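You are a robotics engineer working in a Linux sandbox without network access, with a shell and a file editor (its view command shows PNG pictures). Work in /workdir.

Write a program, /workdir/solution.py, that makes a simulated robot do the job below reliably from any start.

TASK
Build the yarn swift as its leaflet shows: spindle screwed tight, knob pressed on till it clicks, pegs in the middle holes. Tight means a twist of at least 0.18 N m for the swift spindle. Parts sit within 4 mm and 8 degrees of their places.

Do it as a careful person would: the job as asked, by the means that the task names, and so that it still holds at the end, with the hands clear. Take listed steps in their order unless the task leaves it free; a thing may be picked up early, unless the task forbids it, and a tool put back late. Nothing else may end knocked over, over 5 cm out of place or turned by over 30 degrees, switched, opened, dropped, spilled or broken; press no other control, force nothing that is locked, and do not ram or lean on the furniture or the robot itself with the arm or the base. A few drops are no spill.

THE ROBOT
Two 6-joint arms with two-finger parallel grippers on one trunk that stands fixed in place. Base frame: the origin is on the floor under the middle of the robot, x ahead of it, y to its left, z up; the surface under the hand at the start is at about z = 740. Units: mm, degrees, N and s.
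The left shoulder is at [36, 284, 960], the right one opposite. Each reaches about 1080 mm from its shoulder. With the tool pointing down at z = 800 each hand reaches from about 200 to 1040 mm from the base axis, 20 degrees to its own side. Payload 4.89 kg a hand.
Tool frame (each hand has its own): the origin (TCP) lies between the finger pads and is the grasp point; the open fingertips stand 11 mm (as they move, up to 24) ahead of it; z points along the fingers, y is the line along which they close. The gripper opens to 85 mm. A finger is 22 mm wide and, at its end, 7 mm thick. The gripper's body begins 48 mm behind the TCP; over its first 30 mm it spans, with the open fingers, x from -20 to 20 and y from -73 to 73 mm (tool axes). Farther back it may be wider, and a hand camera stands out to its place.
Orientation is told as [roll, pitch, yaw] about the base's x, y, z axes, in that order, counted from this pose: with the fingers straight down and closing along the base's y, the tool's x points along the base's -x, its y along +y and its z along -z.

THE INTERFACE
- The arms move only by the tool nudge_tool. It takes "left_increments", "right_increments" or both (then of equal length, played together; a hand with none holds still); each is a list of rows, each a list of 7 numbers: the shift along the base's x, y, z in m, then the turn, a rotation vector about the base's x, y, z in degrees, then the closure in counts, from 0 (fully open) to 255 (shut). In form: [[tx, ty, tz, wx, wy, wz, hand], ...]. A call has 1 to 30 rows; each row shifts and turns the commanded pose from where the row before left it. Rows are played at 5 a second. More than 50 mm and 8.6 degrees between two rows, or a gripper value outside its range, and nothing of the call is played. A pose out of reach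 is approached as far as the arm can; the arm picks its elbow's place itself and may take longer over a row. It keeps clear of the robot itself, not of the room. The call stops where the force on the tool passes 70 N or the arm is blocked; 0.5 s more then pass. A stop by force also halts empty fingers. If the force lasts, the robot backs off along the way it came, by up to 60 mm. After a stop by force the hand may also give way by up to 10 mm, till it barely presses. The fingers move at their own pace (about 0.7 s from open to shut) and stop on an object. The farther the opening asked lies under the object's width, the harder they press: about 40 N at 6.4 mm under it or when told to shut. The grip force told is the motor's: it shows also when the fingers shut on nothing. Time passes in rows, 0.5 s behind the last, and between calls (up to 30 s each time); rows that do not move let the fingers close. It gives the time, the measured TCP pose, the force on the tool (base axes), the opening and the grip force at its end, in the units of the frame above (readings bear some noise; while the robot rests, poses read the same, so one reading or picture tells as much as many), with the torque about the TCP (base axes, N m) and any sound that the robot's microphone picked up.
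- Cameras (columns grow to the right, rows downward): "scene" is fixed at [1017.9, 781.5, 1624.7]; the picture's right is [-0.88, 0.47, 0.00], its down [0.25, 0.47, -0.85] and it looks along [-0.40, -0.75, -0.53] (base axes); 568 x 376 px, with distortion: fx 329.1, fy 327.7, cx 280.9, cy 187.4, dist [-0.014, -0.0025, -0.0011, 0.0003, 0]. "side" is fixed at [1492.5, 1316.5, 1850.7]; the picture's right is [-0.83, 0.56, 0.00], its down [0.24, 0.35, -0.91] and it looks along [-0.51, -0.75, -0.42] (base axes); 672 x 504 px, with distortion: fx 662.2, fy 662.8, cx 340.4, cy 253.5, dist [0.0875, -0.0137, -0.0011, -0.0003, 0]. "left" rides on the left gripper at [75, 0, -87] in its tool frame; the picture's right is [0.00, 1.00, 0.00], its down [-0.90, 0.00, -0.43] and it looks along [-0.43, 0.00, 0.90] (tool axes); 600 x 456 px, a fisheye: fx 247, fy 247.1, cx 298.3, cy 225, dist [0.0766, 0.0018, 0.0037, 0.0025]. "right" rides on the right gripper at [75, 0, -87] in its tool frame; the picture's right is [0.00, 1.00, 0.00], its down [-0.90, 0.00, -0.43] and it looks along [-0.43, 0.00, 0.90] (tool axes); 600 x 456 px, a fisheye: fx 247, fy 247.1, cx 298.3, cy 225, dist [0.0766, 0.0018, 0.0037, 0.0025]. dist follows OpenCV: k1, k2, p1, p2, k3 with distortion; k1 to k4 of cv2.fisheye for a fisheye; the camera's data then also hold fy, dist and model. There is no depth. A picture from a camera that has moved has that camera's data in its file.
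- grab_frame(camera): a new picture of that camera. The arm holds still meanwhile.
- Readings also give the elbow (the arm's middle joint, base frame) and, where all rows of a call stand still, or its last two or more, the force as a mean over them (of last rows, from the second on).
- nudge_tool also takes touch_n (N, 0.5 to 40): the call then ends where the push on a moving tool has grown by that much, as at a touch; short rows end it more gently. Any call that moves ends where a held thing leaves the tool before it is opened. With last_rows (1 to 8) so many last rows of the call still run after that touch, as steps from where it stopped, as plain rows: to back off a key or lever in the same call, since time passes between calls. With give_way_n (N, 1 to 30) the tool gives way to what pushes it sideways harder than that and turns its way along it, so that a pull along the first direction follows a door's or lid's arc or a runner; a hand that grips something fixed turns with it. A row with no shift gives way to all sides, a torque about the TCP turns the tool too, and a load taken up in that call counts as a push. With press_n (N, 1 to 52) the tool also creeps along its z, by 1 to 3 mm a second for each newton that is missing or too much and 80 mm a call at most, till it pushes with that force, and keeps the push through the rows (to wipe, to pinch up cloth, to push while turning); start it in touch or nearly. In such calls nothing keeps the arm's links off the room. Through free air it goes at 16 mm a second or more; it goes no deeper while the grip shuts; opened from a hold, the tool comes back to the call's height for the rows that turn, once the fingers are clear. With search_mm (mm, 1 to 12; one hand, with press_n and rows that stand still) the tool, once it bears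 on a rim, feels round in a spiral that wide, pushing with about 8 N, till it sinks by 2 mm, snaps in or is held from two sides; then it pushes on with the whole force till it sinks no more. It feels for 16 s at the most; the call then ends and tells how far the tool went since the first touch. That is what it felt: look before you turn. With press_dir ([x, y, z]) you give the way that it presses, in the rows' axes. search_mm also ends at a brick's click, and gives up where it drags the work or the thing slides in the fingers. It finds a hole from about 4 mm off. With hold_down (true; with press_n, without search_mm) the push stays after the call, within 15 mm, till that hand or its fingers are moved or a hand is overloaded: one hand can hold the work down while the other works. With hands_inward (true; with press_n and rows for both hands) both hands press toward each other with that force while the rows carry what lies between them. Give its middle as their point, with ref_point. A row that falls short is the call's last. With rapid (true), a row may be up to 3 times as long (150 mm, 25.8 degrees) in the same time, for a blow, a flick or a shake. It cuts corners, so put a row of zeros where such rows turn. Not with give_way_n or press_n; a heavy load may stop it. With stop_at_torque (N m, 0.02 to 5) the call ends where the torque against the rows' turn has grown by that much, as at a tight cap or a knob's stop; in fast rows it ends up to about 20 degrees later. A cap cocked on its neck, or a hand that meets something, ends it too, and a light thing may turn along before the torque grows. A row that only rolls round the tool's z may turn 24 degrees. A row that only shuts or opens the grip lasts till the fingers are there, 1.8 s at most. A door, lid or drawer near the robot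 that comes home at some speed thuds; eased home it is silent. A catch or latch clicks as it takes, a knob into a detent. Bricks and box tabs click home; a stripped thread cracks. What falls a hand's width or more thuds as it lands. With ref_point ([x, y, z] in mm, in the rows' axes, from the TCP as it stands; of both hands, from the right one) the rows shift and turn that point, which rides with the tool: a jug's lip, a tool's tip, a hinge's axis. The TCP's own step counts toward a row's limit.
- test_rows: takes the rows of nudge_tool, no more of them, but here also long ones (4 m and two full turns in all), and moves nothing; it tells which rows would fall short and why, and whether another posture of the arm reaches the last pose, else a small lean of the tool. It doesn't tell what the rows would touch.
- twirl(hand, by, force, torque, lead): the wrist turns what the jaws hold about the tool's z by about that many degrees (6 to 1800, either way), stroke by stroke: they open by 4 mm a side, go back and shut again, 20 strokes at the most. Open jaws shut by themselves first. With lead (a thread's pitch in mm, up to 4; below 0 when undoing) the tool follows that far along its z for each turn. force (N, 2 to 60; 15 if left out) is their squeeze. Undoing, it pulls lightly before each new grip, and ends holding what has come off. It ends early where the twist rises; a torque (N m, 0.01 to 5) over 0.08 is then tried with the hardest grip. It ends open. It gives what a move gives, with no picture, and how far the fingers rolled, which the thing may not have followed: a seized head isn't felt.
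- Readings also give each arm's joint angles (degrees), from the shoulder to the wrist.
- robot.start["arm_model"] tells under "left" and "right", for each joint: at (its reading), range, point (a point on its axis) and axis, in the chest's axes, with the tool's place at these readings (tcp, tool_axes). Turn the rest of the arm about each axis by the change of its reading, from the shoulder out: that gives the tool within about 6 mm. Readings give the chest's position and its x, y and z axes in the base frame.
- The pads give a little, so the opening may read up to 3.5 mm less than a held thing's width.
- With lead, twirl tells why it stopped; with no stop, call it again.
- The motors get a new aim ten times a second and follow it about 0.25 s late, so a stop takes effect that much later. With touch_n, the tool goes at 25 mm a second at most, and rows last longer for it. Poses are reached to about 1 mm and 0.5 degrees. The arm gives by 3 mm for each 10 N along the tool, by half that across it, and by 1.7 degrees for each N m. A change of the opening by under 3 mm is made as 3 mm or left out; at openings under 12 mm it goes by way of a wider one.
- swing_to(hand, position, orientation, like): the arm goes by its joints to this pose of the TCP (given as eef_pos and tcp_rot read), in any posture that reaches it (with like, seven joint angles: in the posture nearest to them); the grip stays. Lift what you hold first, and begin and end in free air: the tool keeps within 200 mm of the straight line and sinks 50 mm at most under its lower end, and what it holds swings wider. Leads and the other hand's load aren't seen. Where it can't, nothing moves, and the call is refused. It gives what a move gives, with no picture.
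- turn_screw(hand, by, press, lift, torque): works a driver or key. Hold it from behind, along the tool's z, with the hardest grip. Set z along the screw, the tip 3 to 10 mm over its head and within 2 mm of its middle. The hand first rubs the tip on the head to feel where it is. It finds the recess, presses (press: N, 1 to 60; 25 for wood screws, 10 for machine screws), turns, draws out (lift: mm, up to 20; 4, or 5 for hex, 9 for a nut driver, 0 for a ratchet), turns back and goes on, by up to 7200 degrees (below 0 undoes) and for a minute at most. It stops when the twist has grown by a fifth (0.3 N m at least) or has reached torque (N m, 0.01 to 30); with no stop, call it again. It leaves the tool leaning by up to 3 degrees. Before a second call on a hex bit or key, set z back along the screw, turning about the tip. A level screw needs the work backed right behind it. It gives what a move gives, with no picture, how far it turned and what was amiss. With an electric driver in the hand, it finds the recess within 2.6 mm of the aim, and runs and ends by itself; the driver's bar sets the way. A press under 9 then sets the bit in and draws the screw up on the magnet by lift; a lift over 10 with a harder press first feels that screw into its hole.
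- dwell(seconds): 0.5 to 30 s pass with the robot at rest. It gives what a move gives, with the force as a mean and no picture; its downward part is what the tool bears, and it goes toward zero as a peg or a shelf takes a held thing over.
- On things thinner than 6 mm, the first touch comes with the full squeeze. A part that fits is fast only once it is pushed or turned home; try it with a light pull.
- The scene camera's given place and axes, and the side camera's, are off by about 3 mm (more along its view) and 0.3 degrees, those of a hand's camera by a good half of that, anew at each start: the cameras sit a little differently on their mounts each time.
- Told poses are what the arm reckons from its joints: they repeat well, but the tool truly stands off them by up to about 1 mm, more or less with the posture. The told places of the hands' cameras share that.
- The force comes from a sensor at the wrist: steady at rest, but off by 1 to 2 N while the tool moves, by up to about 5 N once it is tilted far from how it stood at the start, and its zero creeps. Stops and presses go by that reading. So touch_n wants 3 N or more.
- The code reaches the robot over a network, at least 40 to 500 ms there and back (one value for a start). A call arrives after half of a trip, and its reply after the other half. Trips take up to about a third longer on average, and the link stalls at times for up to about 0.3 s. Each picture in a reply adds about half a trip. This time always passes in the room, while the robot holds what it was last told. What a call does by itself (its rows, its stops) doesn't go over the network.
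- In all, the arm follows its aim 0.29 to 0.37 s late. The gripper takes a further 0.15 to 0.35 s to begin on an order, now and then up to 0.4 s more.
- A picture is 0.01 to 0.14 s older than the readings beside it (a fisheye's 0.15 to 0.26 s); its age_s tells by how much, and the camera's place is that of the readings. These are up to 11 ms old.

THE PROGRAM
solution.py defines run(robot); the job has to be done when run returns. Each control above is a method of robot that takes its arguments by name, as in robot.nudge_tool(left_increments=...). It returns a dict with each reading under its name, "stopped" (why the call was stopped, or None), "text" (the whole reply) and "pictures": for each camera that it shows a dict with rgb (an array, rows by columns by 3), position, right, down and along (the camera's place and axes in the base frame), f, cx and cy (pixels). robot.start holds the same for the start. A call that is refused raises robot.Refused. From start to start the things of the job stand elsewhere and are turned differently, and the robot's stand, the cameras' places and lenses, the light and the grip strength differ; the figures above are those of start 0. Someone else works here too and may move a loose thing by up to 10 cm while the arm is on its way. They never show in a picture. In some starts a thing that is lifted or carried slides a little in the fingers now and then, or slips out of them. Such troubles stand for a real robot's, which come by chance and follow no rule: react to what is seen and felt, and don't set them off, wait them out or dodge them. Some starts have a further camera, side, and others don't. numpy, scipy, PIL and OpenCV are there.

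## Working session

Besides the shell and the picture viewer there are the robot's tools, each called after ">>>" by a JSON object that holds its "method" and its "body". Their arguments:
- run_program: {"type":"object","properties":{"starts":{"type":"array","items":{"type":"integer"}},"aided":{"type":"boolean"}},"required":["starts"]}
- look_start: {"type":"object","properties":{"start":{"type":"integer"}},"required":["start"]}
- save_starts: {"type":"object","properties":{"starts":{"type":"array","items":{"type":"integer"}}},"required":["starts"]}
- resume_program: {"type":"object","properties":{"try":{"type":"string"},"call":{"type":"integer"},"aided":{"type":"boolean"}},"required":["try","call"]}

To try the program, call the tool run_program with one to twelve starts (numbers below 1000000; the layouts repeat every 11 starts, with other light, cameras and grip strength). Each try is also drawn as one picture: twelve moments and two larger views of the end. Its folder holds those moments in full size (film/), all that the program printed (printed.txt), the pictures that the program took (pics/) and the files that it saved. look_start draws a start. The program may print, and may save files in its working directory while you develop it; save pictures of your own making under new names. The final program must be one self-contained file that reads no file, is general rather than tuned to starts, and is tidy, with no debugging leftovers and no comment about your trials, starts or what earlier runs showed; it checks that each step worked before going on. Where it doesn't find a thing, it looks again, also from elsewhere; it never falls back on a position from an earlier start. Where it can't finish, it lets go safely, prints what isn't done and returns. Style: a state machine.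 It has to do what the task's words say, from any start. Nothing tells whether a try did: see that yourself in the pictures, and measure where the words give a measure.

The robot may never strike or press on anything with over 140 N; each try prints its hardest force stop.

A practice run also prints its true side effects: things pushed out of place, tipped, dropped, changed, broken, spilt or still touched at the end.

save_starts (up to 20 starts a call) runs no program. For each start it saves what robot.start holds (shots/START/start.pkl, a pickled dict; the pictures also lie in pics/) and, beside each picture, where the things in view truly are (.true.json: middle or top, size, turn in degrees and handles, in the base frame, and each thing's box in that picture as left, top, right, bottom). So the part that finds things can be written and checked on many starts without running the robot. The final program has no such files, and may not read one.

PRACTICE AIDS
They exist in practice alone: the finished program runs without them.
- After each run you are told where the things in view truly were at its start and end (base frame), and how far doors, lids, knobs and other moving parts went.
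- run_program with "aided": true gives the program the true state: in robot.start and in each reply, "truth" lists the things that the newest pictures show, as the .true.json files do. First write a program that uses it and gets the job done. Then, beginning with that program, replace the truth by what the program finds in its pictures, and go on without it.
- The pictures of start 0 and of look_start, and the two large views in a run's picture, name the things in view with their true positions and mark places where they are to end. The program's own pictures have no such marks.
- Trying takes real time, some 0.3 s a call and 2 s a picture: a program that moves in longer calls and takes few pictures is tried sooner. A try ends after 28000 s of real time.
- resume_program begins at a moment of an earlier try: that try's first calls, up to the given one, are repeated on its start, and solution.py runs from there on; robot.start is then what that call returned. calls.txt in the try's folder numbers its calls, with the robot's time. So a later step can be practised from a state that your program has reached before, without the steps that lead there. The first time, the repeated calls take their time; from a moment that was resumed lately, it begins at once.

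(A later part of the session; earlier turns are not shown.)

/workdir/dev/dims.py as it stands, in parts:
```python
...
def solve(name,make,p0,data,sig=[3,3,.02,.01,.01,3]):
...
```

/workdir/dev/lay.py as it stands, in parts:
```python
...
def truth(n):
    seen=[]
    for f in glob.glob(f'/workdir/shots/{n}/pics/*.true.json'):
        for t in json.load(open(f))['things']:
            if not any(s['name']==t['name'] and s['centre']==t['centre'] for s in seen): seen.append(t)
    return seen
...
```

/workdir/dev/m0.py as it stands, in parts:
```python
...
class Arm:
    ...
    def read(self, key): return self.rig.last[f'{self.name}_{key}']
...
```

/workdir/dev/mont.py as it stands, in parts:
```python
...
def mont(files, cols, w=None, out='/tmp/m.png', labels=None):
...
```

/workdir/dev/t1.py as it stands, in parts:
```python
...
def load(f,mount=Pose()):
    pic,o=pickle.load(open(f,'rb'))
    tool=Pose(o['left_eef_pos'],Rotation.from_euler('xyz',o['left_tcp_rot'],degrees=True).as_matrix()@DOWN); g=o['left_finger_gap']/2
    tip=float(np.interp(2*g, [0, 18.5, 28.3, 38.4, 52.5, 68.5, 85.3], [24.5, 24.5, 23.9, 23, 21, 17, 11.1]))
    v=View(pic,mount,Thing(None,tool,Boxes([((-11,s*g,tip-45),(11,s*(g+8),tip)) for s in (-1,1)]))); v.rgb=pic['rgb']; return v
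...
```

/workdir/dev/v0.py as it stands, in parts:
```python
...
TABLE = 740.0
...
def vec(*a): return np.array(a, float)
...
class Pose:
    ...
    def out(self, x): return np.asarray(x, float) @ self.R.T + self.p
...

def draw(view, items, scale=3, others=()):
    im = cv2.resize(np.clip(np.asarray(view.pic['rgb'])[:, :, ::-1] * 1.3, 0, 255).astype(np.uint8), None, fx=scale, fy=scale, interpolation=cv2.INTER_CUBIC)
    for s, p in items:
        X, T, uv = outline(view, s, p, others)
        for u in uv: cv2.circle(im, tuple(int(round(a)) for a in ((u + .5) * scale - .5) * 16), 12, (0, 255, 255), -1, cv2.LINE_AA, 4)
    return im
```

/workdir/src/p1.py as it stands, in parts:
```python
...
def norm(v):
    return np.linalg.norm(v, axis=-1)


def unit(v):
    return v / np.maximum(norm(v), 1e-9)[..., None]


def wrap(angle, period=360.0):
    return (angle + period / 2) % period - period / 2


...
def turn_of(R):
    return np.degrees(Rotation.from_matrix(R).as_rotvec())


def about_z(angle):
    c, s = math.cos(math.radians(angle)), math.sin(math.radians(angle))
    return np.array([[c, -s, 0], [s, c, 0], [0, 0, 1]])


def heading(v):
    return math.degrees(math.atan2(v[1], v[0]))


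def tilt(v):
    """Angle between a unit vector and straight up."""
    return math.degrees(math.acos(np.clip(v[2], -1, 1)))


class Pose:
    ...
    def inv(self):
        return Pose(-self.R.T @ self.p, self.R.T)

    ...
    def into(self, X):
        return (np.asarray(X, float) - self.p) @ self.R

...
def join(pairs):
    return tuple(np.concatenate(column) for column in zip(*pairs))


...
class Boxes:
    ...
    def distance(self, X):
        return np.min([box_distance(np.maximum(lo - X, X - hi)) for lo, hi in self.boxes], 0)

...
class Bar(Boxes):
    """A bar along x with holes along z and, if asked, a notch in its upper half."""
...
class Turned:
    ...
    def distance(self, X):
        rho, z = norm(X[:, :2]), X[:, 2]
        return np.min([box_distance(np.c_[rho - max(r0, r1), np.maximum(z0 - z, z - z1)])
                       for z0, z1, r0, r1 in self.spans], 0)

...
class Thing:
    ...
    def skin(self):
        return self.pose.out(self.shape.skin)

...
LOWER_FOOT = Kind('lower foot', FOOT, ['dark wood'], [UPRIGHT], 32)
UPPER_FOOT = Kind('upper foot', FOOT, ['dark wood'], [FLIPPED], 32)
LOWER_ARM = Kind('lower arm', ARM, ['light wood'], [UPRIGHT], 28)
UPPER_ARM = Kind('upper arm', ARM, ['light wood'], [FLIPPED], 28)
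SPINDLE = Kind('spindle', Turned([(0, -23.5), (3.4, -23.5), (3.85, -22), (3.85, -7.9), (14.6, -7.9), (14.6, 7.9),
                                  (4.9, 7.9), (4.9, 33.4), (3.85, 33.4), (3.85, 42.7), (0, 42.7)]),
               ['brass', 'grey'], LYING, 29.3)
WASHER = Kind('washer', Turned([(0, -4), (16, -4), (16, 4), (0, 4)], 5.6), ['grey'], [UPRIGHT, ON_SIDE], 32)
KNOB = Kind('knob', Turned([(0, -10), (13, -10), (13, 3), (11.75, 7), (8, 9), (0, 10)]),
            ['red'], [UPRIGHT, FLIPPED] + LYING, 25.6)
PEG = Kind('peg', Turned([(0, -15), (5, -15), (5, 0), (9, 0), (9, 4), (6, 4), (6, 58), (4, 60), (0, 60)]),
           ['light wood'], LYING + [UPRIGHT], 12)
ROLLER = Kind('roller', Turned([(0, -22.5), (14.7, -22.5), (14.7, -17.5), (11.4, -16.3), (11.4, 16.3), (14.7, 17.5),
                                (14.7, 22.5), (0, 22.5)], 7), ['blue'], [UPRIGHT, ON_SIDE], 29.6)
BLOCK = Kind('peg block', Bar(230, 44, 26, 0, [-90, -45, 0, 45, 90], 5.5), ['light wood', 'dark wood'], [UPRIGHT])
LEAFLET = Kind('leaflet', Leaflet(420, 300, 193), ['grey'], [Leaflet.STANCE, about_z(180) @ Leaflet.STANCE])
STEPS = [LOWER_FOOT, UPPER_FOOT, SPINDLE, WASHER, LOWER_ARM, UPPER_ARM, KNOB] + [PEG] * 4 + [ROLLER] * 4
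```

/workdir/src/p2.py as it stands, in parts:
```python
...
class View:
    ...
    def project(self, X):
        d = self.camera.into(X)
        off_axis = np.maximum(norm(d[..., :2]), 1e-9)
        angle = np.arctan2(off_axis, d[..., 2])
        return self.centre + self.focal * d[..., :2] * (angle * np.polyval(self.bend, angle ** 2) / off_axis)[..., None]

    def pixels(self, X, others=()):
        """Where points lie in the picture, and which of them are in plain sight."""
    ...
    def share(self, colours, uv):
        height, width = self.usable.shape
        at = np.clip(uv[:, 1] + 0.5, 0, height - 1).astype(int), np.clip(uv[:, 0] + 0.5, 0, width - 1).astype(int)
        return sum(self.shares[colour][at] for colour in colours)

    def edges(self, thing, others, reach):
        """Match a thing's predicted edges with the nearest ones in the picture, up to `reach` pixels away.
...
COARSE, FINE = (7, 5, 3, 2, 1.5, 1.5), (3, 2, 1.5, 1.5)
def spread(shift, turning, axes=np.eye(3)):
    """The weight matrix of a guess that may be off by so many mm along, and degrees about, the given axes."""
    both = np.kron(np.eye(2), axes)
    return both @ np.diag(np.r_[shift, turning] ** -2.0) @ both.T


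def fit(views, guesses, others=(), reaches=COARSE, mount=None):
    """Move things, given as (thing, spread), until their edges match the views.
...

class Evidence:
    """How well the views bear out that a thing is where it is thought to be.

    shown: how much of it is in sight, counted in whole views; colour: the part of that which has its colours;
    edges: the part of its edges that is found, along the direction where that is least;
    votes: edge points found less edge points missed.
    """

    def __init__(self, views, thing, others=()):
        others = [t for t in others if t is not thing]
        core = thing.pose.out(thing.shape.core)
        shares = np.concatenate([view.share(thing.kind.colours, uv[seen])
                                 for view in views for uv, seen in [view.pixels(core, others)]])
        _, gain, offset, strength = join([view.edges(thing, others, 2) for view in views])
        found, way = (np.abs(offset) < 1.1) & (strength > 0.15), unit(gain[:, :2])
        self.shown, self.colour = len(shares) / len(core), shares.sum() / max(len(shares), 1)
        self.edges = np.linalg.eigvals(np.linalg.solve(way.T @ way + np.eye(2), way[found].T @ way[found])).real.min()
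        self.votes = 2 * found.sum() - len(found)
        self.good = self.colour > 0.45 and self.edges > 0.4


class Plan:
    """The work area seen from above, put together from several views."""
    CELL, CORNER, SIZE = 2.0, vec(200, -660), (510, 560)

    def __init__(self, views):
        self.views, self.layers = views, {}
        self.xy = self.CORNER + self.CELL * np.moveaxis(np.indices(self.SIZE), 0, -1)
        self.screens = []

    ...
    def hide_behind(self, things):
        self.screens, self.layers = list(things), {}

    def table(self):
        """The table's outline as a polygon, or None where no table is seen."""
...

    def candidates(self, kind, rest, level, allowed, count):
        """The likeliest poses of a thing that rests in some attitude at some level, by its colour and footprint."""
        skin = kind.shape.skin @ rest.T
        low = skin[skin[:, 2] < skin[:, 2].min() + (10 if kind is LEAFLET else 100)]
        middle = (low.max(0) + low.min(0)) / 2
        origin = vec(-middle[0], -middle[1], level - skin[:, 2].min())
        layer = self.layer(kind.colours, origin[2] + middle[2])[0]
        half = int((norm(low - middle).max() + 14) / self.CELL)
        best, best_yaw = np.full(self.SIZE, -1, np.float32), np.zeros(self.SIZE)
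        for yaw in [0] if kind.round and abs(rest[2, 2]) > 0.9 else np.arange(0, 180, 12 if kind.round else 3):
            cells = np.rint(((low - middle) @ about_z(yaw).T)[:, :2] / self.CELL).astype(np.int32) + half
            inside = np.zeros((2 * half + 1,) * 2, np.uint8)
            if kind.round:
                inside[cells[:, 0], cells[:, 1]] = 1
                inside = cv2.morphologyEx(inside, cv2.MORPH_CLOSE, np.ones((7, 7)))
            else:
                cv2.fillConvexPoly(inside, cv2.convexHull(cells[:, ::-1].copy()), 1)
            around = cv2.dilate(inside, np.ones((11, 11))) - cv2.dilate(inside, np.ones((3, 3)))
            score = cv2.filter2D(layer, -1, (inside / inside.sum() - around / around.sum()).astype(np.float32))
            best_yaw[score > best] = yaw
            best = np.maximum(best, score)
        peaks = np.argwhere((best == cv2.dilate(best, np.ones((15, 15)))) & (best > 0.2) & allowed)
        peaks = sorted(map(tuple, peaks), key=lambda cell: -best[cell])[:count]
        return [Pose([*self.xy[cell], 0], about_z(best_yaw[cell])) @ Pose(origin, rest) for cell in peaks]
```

View /tmp/m.png

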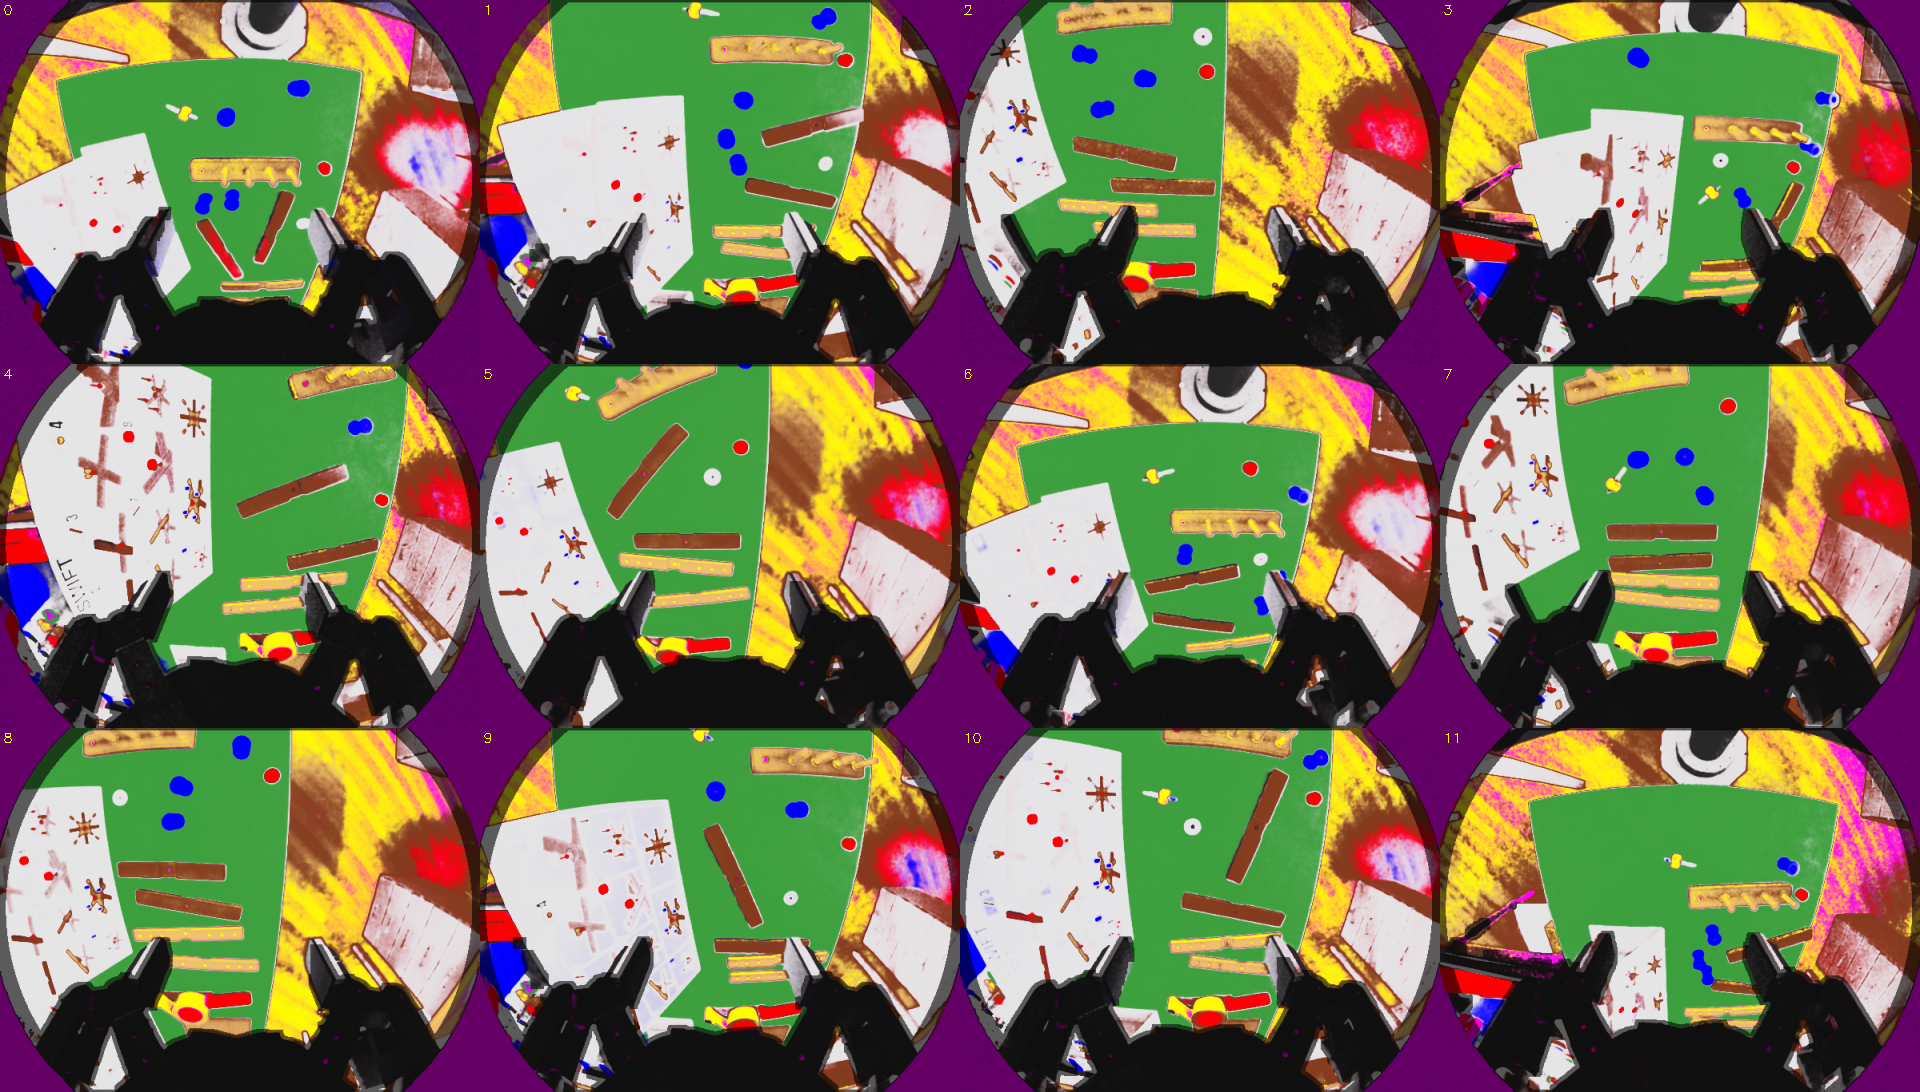

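```bash
cd /workdir && python3 - <<'E'
s=open('src/p2.py').read()
a=s.index('class Evidence:'); b=s.index('class Plan:')
s=s[:a]+'''class Evidence:
    """How well the views bear out that a thing is where it is thought to be.

    shown: how much of it is in sight, counted in whole views; colour, bare: the parts of that which show its
    colours and the table's; edges: the part of its edges that is found, along the direction where that is least;
    votes: edge points found less edge points missed.
    """

    def __init__(self, views, thing, others=()):
        others = [t for t in others if t is not thing]
        core = thing.pose.out(thing.shape.core)
        colour, bare = join([(view.share(thing.kind.colours, uv[seen]), view.share(['table'], uv[seen]))
                             for view in views for uv, seen in [view.pixels(core, others)]])
        _, gain, offset, strength = join([view.edges(thing, others, 2) for view in views])
        found, way = (np.abs(offset) < 1.1) & (strength > 0.15), unit(gain[:, :2])
        self.shown = len(colour) / len(core)
        self.colour, self.bare = colour.sum() / max(len(colour), 1), bare.sum() / max(len(bare), 1)
        self.edges = np.linalg.eigvals(np.linalg.solve(way.T @ way + np.eye(2), way[found].T @ way[found])).real.min()
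        self.votes = 2 * found.sum() - len(found)
        self.good = self.colour > 0.2 and self.bare < 0.2 and self.edges > 0.4


'''+s[b:]
s+='''

def resting(thing, slack=5.0):
    """How a thing at rest may differ from its guessed pose: on the table it stays level unless it can rock."""
    axis = thing.pose.R[:, 2]
    if thing.kind.round and 20 < tilt(axis) < 160:
        return spread((slack, slack, 2), (0.01, 8, 2 * slack), about_z(heading(axis)))
    if thing.kind is LEAFLET or thing.pose.p[2] < TABLE + 24:
        return spread((slack, slack, 0.3), (0.01, 0.01, 0.01 if thing.kind.round else slack))
    return spread((slack, slack, 1), (1, 1, 0.01 if thing.kind.round else slack))


def overlap(a, b):
    return norm(a.pose.p - b.pose.p) < a.shape.radius + b.shape.radius and \\
        min(a.distance(b.pose.out(b.shape.core)).min(), b.distance(a.pose.out(a.shape.core)).min()) < -1


def pick_out(views, guesses, wanted, known):
    """Fit guessed things to the views and keep the best borne out, as many of each kind as are wanted."""
    ranked, found, wanted = [], [], list(wanted)
    for thing in guesses:
        if not any(overlap(thing, other) for other in known):
            fit(views, [(thing, resting(thing))], known)
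            evidence = Evidence(views, thing, known)
            if evidence.good and evidence.colour > 0.45 and evidence.shown > 0.5:
                ranked.append((evidence.votes, thing))
    for _, thing in sorted(ranked, key=lambda pair: -pair[0]):
        if thing.kind in wanted and not any(overlap(thing, other) for other in known + found):
            wanted.remove(thing.kind)
            found.append(thing)
    return found


def search(plan, wanted, known, allowed, level=TABLE):
    guesses = [Thing(kind, pose) for kind in dict.fromkeys(wanted) for rest in kind.rests
               for pose in plan.candidates(kind, rest, level, allowed, wanted.count(kind) + 2)]
    return pick_out(plan.views, guesses, wanted, known)
'''
open('src/p2.py','w').write(s)
E
cat > dev/t2.py <<'E'
exec(open('/workdir/dev/t1.py').read().split("if __name__")[0])
def err(t,tr):
    key={'lower foot':'lower','upper foot':'upper','lower arm':'arm','upper arm':'arm','peg block':'block','peg':'swift peg'}.get(t.kind.name,t.kind.name)
    c=[x for x in tr if key in x['name']]
    if not c: return '-'
    sk=t.skin; mid=t.pose.out((t.shape.skin.max(0)+t.shape.skin.min(0))/2)
    if t.kind is LEAFLET: mid=t.pose.p+about_z(t.pose.yaw)@vec(0,96.5,0)
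    x=min(c,key=lambda x:norm(vec(*x['centre'][:2])-mid[:2]))
    return f"{mid[:2]-x['centre'][:2]}"+(f" yaw {wrap(t.pose.yaw-x['yaw'],180):.1f} tilt {x['tilt']}" if not t.kind.round else '')
for n in map(int,sys.argv[1:]):
    t0=time.time(); tr=lay.truth(n)
    views=[load(f'/workdir/runs/017_start{n}/v{k}.pkl') for k in range(6)]
    plan=Plan(views); poly=plan.table()
    allowed=np.zeros(Plan.SIZE,np.uint8); cv2.fillConvexPoly(allowed,((poly-Plan.CORNER)/Plan.CELL).astype(np.int32)[:,::-1].copy(),1); allowed=allowed>0
    known=search(plan,[LEAFLET],[],allowed); plan.hide_behind(known); t1=time.time()
    known+=search(plan,[BLOCK]+[k for k in STEPS if k is not PEG],known,allowed); t2=time.time()
    for b in [t for t in known if t.kind is BLOCK]:
        known+=pick_out(views,[Thing(PEG,b.pose@Pose([x,0,13])) for x in (-90,-45,0,45,90)],[PEG]*4,known)
    print('start',n,len(known),f'{t1-t0:.1f} {t2-t1:.1f} {time.time()-t2:.1f}')
    for t in known:
        e=Evidence(views,t,known)
        if len(sys.argv)<4 or e.edges<.6 or t.kind is LEAFLET: print(f'  {t.kind.name:11s}',t.pose.p,round(tilt(t.pose.R[:,2])),err(t,tr),f'shown {e.shown:.1f} col {e.colour:.2f} bare {e.bare:.2f} edges {e.edges:.2f} votes {e.votes}')
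E
python3 dev/t2.py 0 7
```

```text
start 0 12 3.7 11.0 0.0
  leaflet     [ 654.6 -307.4  740.4] 28 [-0.1 -3. ] yaw -0.1 tilt 0 shown 2.6 col 0.95 bare 0.00 edges 0.69 votes 198
  lower arm   [949.3 -42.1 748.6] 0 [1.3 0.9] yaw 0.2 tilt 0 shown 5.4 col 0.71 bare 0.00 edges 0.63 votes 1156
  upper arm   [1051.2  -76.6  748.6] 180 [1.2 0.4] yaw -0.4 tilt 180 shown 4.1 col 0.80 bare 0.00 edges 0.76 votes 1031
  lower foot  [703.1 -40.  749.9] 0 [0.1 0. ] yaw -0.6 tilt 0 shown 4.3 col 0.87 bare 0.00 edges 0.62 votes 371
  roller      [ 607.5 -209.3  762.6] 0 [ 0.5 -0.3] shown 4.0 col 1.00 bare 0.00 edges 0.76 votes 361
  upper foot  [ 779.5 -172.   750. ] 180 [0.5 0. ] yaw 0.8 tilt 0 shown 4.5 col 0.81 bare 0.00 edges 0.60 votes 342
  roller      [ 597.1 -143.3  762.5] 0 [0.1 0.7] shown 4.0 col 1.00 bare 0.00 edges 0.76 votes 330
  washer      [682.6  41.9 744. ] 0 [ 1.6 -0.1] shown 3.5 col 1.00 bare 0.00 edges 0.78 votes 234
  roller      [ 413.5 -153.2  762.7] 0 [0.5 0.8] shown 2.3 col 1.00 bare 0.00 edges 0.76 votes 214
  roller      [355.1 -17.1 762.5] 0 [1.1 0.9] shown 2.0 col 1.00 bare 0.00 edges 0.87 votes 208
  spindle     [ 406.9 -234.6  754.8] 85 [ 0.1 -0.4] shown 2.0 col 0.89 bare 0.01 edges 0.66 votes 131
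  knob        [524.3  68.3 750.1] 0 [1.2 1.3] shown 4.0 col 0.99 bare 0.00 edges 0.73 votes 115
start 7 12 3.9 11.2 0.0
  leaflet     [ 599.6 -353.3  740.4] 28 [-2.3 -7.8] yaw -0.2 tilt 0 shown 2.1 col 0.89 bare 0.00 edges 0.83 votes 226
  upper arm   [ 962.1 -132.2  749.4] 180 [-1.9 -4.2] yaw 0.1 tilt 180 shown 5.2 col 0.84 bare 0.00 edges 0.86 votes 1395
  lower arm   [ 896.4 -141.3  749. ] 0 [-1.6 -3.3] yaw -0.1 tilt 0 shown 5.2 col 0.82 bare 0.00 edges 0.75 votes 1219
  upper foot  [ 838.2 -144.9  750.9] 180 [-1.8 -3.9] yaw 0.2 tilt 0 shown 5.3 col 0.88 bare 0.00 edges 0.61 votes 655
  lower foot  [ 764.3 -138.2  750.6] 0 [-1.7 -3.2] yaw -0.1 tilt 0 shown 4.5 col 0.89 bare 0.00 edges 0.70 votes 644
  roller      [ 611.3 -175.7  762.9] 0 [-2.7 -2.7] shown 4.0 col 1.00 bare 0.00 edges 0.81 votes 401
  spindle     [ 658.  -230.7  756.6] 90 [-3.4 -3.5] shown 3.8 col 0.72 bare 0.01 edges 0.83 votes 390
  roller      [608.1 -90.3 762.7] 0 [-1.9 -3.3] shown 4.0 col 1.00 bare 0.00 edges 0.84 votes 363
  roller      [681.7 -50.7 762.8] 0 [-1.3 -3.7] shown 3.0 col 1.00 bare 0.00 edges 0.85 votes 316
  roller      [ 380.  -135.6  762.6] 0 [-2.  -2.6] shown 2.0 col 1.00 bare 0.00 edges 0.91 votes 208
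  washer      [ 337.7 -243.3  744. ] 0 [-2.3 -2.3] shown 2.0 col 0.99 bare 0.00 edges 0.84 votes 158
  knob        [508.8  -7.6 749.9] 180 [-1.3 -1.6] shown 4.0 col 1.00 bare 0.00 edges 0.68 votes 125
```

```bash
cd /workdir && cat >> dev/t1.py <<'E'
def draw(view, things, scale=3, others=()):
    im = cv2.resize(np.clip(np.asarray(view.rgb)[:, :, ::-1] * 1.2, 0, 255).astype(np.uint8), None, fx=scale, fy=scale, interpolation=cv2.INTER_CUBIC)
    for t in things:
        X,g,off,st=view.edges(t,[o for o in list(things)+list(others) if o is not t],2)
        if len(X):
          for u,ok in zip(view.project(X),(np.abs(off)<1.1)&(st>.15)): cv2.circle(im, tuple(int(round(a)) for a in ((u + .5) * scale - .5) * 16), 14, (0, 255, 255) if ok else (255,0,255), -1, cv2.LINE_AA, 4)
    return im
def crop(view,things,scale=3,half=(110,70),others=()):
    u=view.project(things[0].pose.p); im=draw(view,things,scale,others)
    return cv2.getRectSubPix(im,(2*half[0]*scale,2*half[1]*scale),tuple(float(a) for a in u*scale))
E
python3 - <<'E'
s=open('/workdir/dev/t1.py').read()
a=s.index("if __name__"); b=s.index("def draw")
open('/workdir/dev/t1.py','w').write(s[:a]+s[b:])
E
cat > /tmp/b.py <<'E'
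exec(open('/workdir/dev/t1.py').read())
ims=[]
for n in (0,10,5):
    tr=lay.truth(n); views=[load(f'/workdir/runs/017_start{n}/v{k}.pkl') for k in range(6)]
    plan=Plan(views); allowed=np.ones(Plan.SIZE,bool); allowed[200:]=0
    for p in plan.candidates(BLOCK,UPRIGHT,TABLE,allowed,1):
        t=Thing(BLOCK,p); print(p.p,p.yaw); fit(views,[(t,resting(t))]); e=Evidence(views,t); print(t.pose.p,t.pose.yaw,vars(e))
        pegs=[Thing(PEG,t.pose@Pose([x,0,13])) for x in (-90,-45,0,45,90)]
        for q in pegs: fit(views,[(q,resting(q))],[t]); print('   ',t.pose.into(q.pose.p),{k:round(float(v),2) for k,v in vars(Evidence(views,q,[t])).items()})
        ims+=[crop(views[k],[t]+pegs) for k in (0,1,2)]
mont.mont(ims,3)
E
python3 /tmp/b.py
```

```text
[ 524. -114.  753.] 90.0
[ 525.9 -114.   753. ] 90.37985833581978 {'shown': 4.0, 'colour': np.float32(0.78171283), 'bare': np.float32(6.118232e-14), 'edges': np.float64(0.5510358804221162), 'votes': np.int64(274), 'good': np.True_}
    [-88.7   2.1  13.2] {'shown': 2.89, 'colour': 0.36, 'bare': 0.24, 'edges': 0.15, 'votes': -218.0, 'good': 0.0}
    [-39.8   1.   12.6] {'shown': 2.89, 'colour': 0.63, 'bare': 0.0, 'edges': 0.59, 'votes': 130.0, 'good': 1.0}
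    [ 6.1  1.2 12.7] {'shown': 2.89, 'colour': 0.71, 'bare': 0.0, 'edges': 0.65, 'votes': 150.0, 'good': 1.0}
    [51.9  0.7 13. ] {'shown': 2.89, 'colour': 0.66, 'bare': 0.0, 'edges': 0.6, 'votes': 104.0, 'good': 1.0}
    [96.2  1.1 12.8] {'shown': 2.89, 'colour': 0.73, 'bare': 0.0, 'edges': 0.54, 'votes': 72.0, 'good': 1.0}
[484.  76. 753.] 96.00000000000001
[484.6  74.9 754. ] 95.17874058058325 {'shown': 4.0, 'colour': np.float32(0.8674492), 'bare': np.float32(1.5409153e-10), 'edges': np.float64(0.638284370881237), 'votes': np.int64(529), 'good': np.True_}
    [-91.   -3.8  13.4] {'shown': 2.89, 'colour': 0.48, 'bare': 0.07, 'edges': 0.18, 'votes': -197.0, 'good': 0.0}
    [-39.9   0.1  12.8] {'shown': 2.89, 'colour': 0.81, 'bare': 0.0, 'edges': 0.78, 'votes': 202.0, 'good': 1.0}
    [ 5.2  0.2 13.5] {'shown': 2.84, 'colour': 0.73, 'bare': 0.0, 'edges': 0.79, 'votes': 208.0, 'good': 1.0}
    [50.1  0.3 13.6] {'shown': 2.68, 'colour': 0.7, 'bare': 0.0, 'edges': 0.84, 'votes': 226.0, 'good': 1.0}
    [95.5  0.1 13.3] {'shown': 2.57, 'colour': 0.75, 'bare': 0.0, 'edges': 0.73, 'votes': 183.0, 'good': 1.0}
[482.  12. 753.] 111.0
[481.9  11.7 751.7] 109.52619907452295 {'shown': 3.8333333333333335, 'colour': np.float32(0.83964366), 'bare': np.float32(6.100983e-14), 'edges': np.float64(0.5852696783308243), 'votes': np.int64(347), 'good': np.True_}
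    [-95.   -0.3  13. ] {'shown': 2.89, 'colour': 0.46, 'bare': 0.22, 'edges': 0.14, 'votes': -229.0, 'good': 0.0}
    [-38.9  -0.4  11.7] {'shown': 2.89, 'colour': 0.83, 'bare': 0.0, 'edges': 0.69, 'votes': 147.0, 'good': 1.0}
    [ 5.5  0.2 11.8] {'shown': 2.89, 'colour': 0.78, 'bare': 0.0, 'edges': 0.73, 'votes': 181.0, 'good': 1.0}
    [50.4 -0.1 12.3] {'shown': 2.41, 'colour': 0.8, 'bare': 0.0, 'edges': 0.76, 'votes': 167.0, 'good': 1.0}
    [95.3 -0.5 11.7] {'shown': 2.17, 'colour': 0.71, 'bare': 0.0, 'edges': 0.83, 'votes': 172.0, 'good': 1.0}
```

View /tmp/m.png

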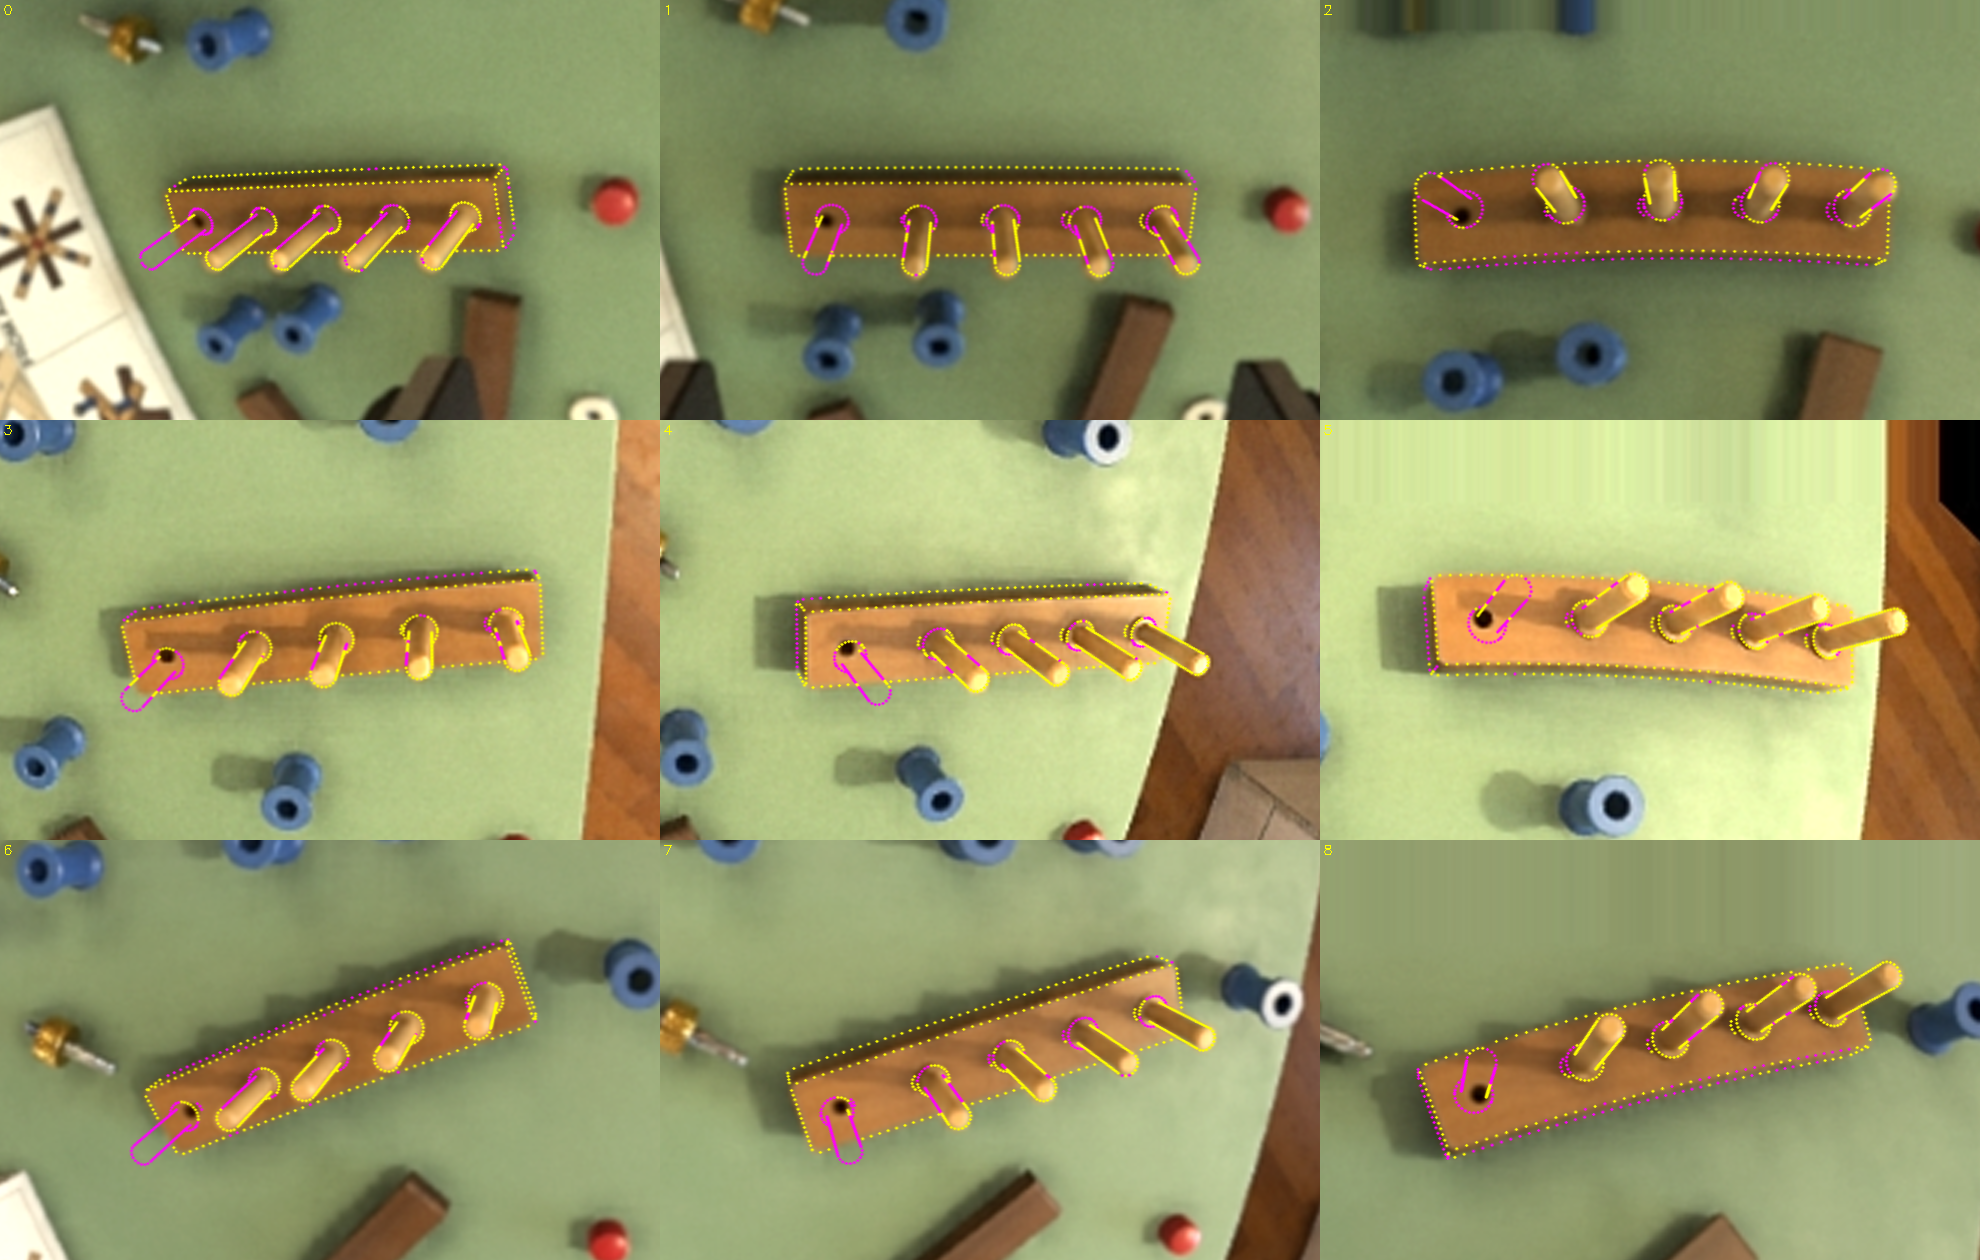

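```bash
cd /workdir && python3 - <<'E'
s=open('src/p1.py').read()
s=s.replace("Bar(230, 44, 26, 0, [-90, -45, 0, 45, 90], 5.5)","Bar(230, 44, 26)")
s=s.replace("STEPS = [","BLOCK_HOLES = [Pose([x, 0, 13]) for x in (-92, -45, 0, 45, 92)]\nSTEPS = [")
open('src/p1.py','w').write(s)
s=open('src/p2.py').read()
a=s.index('class Plan:'); b=s.index('    def candidates(')
s=s[:a]+'''class Map:
    """The table seen from above, put together from several views."""
    CELL, CORNER, SIZE = 2.0, vec(200, -660), (510, 560)
    XY = CORNER + CELL * np.moveaxis(np.indices(SIZE), 0, -1)

    def __init__(self, views, area=None, screens=()):
        self.views, self.screens, self.sights = views, list(screens), {}
        self.area = np.ones(self.SIZE, bool) if area is None else area
        self.near = cv2.dilate(self.area.astype(np.uint8), np.ones((31, 31))) > 0

    @classmethod
    def read(cls, grid, X):
        cells = np.rint((X[..., :2] - cls.CORNER) / cls.CELL).astype(int)
        return grid[np.clip(cells[..., 0], 0, cls.SIZE[0] - 1), np.clip(cells[..., 1], 0, cls.SIZE[1] - 1)]

    def shares(self, colours, z):
        """For each view, the share of some colours in each cell at a height, and whether it shows that cell."""
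        z = round(z / 4) * 4
        if z not in self.sights:
            X = np.c_[self.XY[self.near], np.full(self.near.sum(), z)]
            self.sights[z] = [(uv.astype(np.float32), seen) for view in self.views
                              for uv, seen in [view.pixels(X, self.screens)]]
        shares, shown = (np.zeros((len(self.views), *self.SIZE), np.float32) for _ in range(2))
        shares[:, self.near] = [view.share(colours, uv) * seen for view, (uv, seen) in zip(self.views, self.sights[z])]
        shown[:, self.near] = [seen for _, seen in self.sights[z]]
        return shares, shown

    def layer(self, colours, z):
        shares, shown = self.shares(colours, z)
        return shares.sum(0) / np.maximum(shown.sum(0), 1)

    def table_top(self):
        """The cells that lie on the table: the convex hull of the largest patch of its colour."""
        bare = (self.layer(['table'], TABLE) > 0.45).astype(np.uint8)
        count, labels, stats, _ = cv2.connectedComponentsWithStats(cv2.morphologyEx(bare, cv2.MORPH_OPEN, np.ones((7, 7))))
        top = np.zeros(self.SIZE, np.uint8)
        if count > 1:
            patch = cv2.findNonZero((labels == 1 + stats[1:, cv2.CC_STAT_AREA].argmax()).astype(np.uint8))
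            cv2.fillConvexPoly(top, cv2.convexHull(patch), 1)
        return top > 0

    def covered(self):
        """The cells that some view shows but none shows bare, as points on the table."""
        shares, shown = self.shares(['table'], TABLE)
        cells = (shown.max(0) > 0) & (shares.max(0) < 0.2) & self.area
        cells = cv2.morphologyEx(cells.astype(np.uint8), cv2.MORPH_OPEN, np.ones((6, 6)))[::4, ::4] > 0
        return np.c_[self.XY[::4, ::4][cells], np.full(cells.sum(), TABLE)]

'''+s[b:]
s=s.replace("def candidates(self, kind, rest, level, allowed, count):","def candidates(self, kind, rest, level, count):")
s=s.replace("origin[2] + middle[2])[0]","origin[2] + middle[2])").replace("(best > 0.2) & allowed)","(best > 0.2) & self.area)").replace("self.xy[cell]","self.XY[cell]")
a=s.index('def search(')
s=s[:a]+'''def search(plan, wanted, known, level=TABLE):
    """Find things of the wanted kinds that rest at some level."""
    guesses = [Thing(kind, pose) for kind in dict.fromkeys(wanted) for rest in kind.rests
               for pose in plan.candidates(kind, rest, level, wanted.count(kind) + 3)]
    return pick_out(plan.views, guesses, wanted, known)
'''
s=s.replace('''                ranked.append((evidence.votes, thing))''','''                usual = not thing.kind.round or abs(thing.pose.R[2, 2] - thing.kind.rests[0][2, 2]) < 0.5
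                ranked.append((evidence.votes * (1 if usual else 0.6), thing))''')
open('src/p2.py','w').write(s)
s=open('dev/t2.py').read()
a=s.index("    plan=Plan"); b=s.index("    print('start'")
s=s[:a]+'''    top=Map(views).table_top()
    known=search(Map(views,top),[LEAFLET],[]); plan=Map(views,top,known); t1=time.time()
    for w in ([LOWER_ARM,UPPER_ARM],[LOWER_FOOT,UPPER_FOOT],[BLOCK],[ROLLER]*4,[SPINDLE,WASHER,KNOB]): known+=search(plan,w,known)
    t2=time.time()
    for b in [t for t in known if t.kind is BLOCK]:
        known+=pick_out(views,[Thing(PEG,b.pose@h) for h in BLOCK_HOLES],[PEG]*4,known)
    mount=spread([2]*3,[.3]*3)
    fit(views,[(t,resting(t)) for t in known if t.kind is not LEAFLET],known,FINE+FINE,mount)
    m=views[0].told.inv()@views[0].camera; print('mount',m.p,turn_of(m.R).round(2)*10)
    c=Map(views,top,known).covered(); print('covered',len(c),c[c[:,0]<1120][::4,:2].tolist()[:12])
'''+s[b:]
open('dev/t2.py','w').write(s)
E
python3 dev/t2.py 0 1 2 3 4 5 > /tmp/a.txt & python3 dev/t2.py 6 7 8 10 31 12 > /tmp/b.txt; wait; cat /tmp/a.txt /tmp/b.txt
```

```text
mount [-1.8  2.3  0.1] [ 1.4  4.  -2.5]
covered 444 [[472.0, -484.0], [480.0, -516.0], [480.0, -484.0], [488.0, -516.0], [512.0, -212.0], [512.0, -180.0], [512.0, -148.0], [512.0, -116.0], [512.0, -84.0], [512.0, -52.0], [512.0, -20.0], [520.0, -220.0]]
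start 0 12 5.2 14.3 7.3
  leaflet     [ 654.6 -307.4  740.4] 28 [-0.1 -3. ] yaw -0.1 tilt 0 shown 2.5 col 0.96 bare 0.00 edges 0.08 votes 32
mount [-1.6 -1.1  0.1] [0.3 3.1 0.3]
covered 641 [[504.0, 12.0], [504.0, 44.0], [504.0, 76.0], [504.0, 108.0], [512.0, -92.0], [512.0, -60.0], [512.0, -28.0], [512.0, 4.0], [512.0, 36.0], [512.0, 68.0], [512.0, 100.0], [520.0, -100.0]]
start 1 12 5.9 13.8 4.7
  leaflet     [ 824.9 -174.3  740.1] 28 [ 1.4 -6.8] yaw 0.1 tilt 0 shown 3.3 col 0.95 bare 0.00 edges 0.75 votes 288
mount [ 0.2  1.4 -1.3] [ 1.9 -0.1 -1.5]
covered 503 [[1104.0, 76.0], [1104.0, 108.0], [1112.0, -164.0], [1112.0, -84.0], [1112.0, -52.0], [1112.0, -20.0], [1112.0, 36.0], [1112.0, 68.0], [1112.0, 100.0]]
start 2 13 4.9 13.2 6.0
  leaflet     [ 617.9 -246.7  740.1] 28 [0.1 0.9] yaw -0.5 tilt 0 shown 2.7 col 0.92 bare 0.00 edges 0.81 votes 303
mount [-0.4 -0.8 -1. ] [ 0.1  0.8 -0.5]
covered 571 [[400.0, -308.0], [400.0, -276.0], [408.0, -292.0], [408.0, -260.0], [408.0, -228.0], [408.0, -196.0], [416.0, -292.0], [416.0, -260.0], [416.0, -228.0], [416.0, -196.0], [424.0, -308.0], [424.0, -276.0]]
start 3 13 5.0 15.3 5.9
  leaflet     [ 622.9 -144.9  740.6] 28 [-1.  -3.8] yaw -0.5 tilt 0 shown 3.0 col 0.90 bare 0.00 edges 0.73 votes 224
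mount [-1.3 -1.3 -1.6] [ 0.8  2.9 -0.6]
covered 2221 [[456.0, -340.0], [456.0, -308.0], [456.0, -276.0], [456.0, -244.0], [456.0, -212.0], [456.0, -180.0], [464.0, -340.0], [464.0, -308.0], [464.0, -276.0], [464.0, -244.0], [464.0, -212.0], [464.0, -180.0]]
start 4 12 5.1 12.8 5.2
mount [-0.9 -0.4 -2.5] [ 1.2  1.7 -0.4]
covered 2067 [[568.0, -252.0], [576.0, -292.0], [576.0, -260.0], [576.0, -228.0], [584.0, -316.0], [584.0, -284.0], [584.0, -252.0], [592.0, -388.0], [592.0, -356.0], [592.0, -324.0], [592.0, -292.0], [592.0, -260.0]]
start 5 12 5.4 13.2 3.2
mount [-0.2 -0.1 -3. ] [1.5 0.5 0.3]
covered 479 [[432.0, -516.0], [432.0, -484.0], [432.0, -452.0], [440.0, -492.0], [480.0, -172.0], [480.0, -140.0], [480.0, -108.0], [480.0, -76.0], [480.0, -44.0], [480.0, -12.0], [480.0, 20.0], [488.0, -188.0]]
start 6 12 5.2 13.8 6.3
  leaflet     [ 622.8 -305.9  740.2] 28 [-0.4 -3. ] yaw 0.2 tilt 0 shown 2.5 col 0.94 bare 0.00 edges 0.30 votes 113
  spindle     [ 402.2 -219.6  754.3] 95 [-2.1 -2.3] shown 2.0 col 0.77 bare 0.01 edges 0.60 votes 85
mount [-0.9  0.6 -0.1] [ 1.9  2.3 -2.3]
covered 675 [[432.0, -132.0], [432.0, -100.0], [440.0, -188.0], [440.0, -156.0], [440.0, -124.0], [440.0, -92.0], [448.0, -260.0], [448.0, -228.0], [448.0, -196.0], [448.0, -164.0], [448.0, -132.0], [448.0, -100.0]]
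start 7 12 5.0 13.1 3.9
  leaflet     [ 599.6 -353.3  740.4] 28 [-2.3 -7.8] yaw -0.2 tilt 0 shown 2.1 col 0.89 bare 0.00 edges 0.54 votes 170
mount [0.3 2.  2.3] [ 1.1 -0.7  0.5]
covered 2440 [[536.0, -348.0], [536.0, -316.0], [536.0, -284.0], [544.0, -324.0], [544.0, -292.0], [544.0, -260.0], [544.0, -228.0], [544.0, -196.0], [544.0, -164.0], [552.0, -324.0], [552.0, -292.0], [552.0, -260.0]]
start 8 12 5.7 13.7 4.5
mount [-0.4 -1.1  0.1] [-0.4  1.1 -0.4]
covered 2246 [[568.0, -204.0], [576.0, -236.0], [576.0, -204.0], [584.0, -316.0], [584.0, -284.0], [584.0, -252.0], [584.0, -220.0], [592.0, -380.0], [592.0, -348.0], [592.0, -316.0], [592.0, -284.0], [592.0, -252.0]]
start 10 12 6.9 13.8 4.3
mount [-0.8 -0.   0.5] [-0.9  1.   1.6]
covered 590 [[464.0, -436.0], [464.0, -404.0], [464.0, -372.0], [464.0, -340.0], [472.0, -428.0], [472.0, -396.0], [472.0, -364.0], [472.0, -332.0], [472.0, -300.0], [480.0, -420.0], [480.0, -388.0], [480.0, -356.0]]
start 31 13 6.7 14.5 4.5
  leaflet     [ 675.6 -260.   740.8] 28 [-1.6 -4.4] yaw -0.5 tilt 0 shown 2.7 col 0.93 bare 0.00 edges 0.81 votes 308
mount [ 0.2  0.1 -0.7] [-1.   0.1 -2.8]
covered 490 [[616.0, -356.0], [616.0, -324.0], [616.0, -292.0], [616.0, -260.0], [616.0, -228.0], [616.0, -196.0], [624.0, -340.0], [624.0, -308.0], [624.0, -276.0], [624.0, -244.0], [624.0, -212.0], [632.0, -356.0]]
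start 12 13 5.4 13.8 3.8
  leaflet     [ 818.  -168.8  740.2] 28 [-5.3 -1.3] yaw 0.2 tilt 0 shown 3.2 col 0.88 bare 0.00 edges 0.63 votes 234
```

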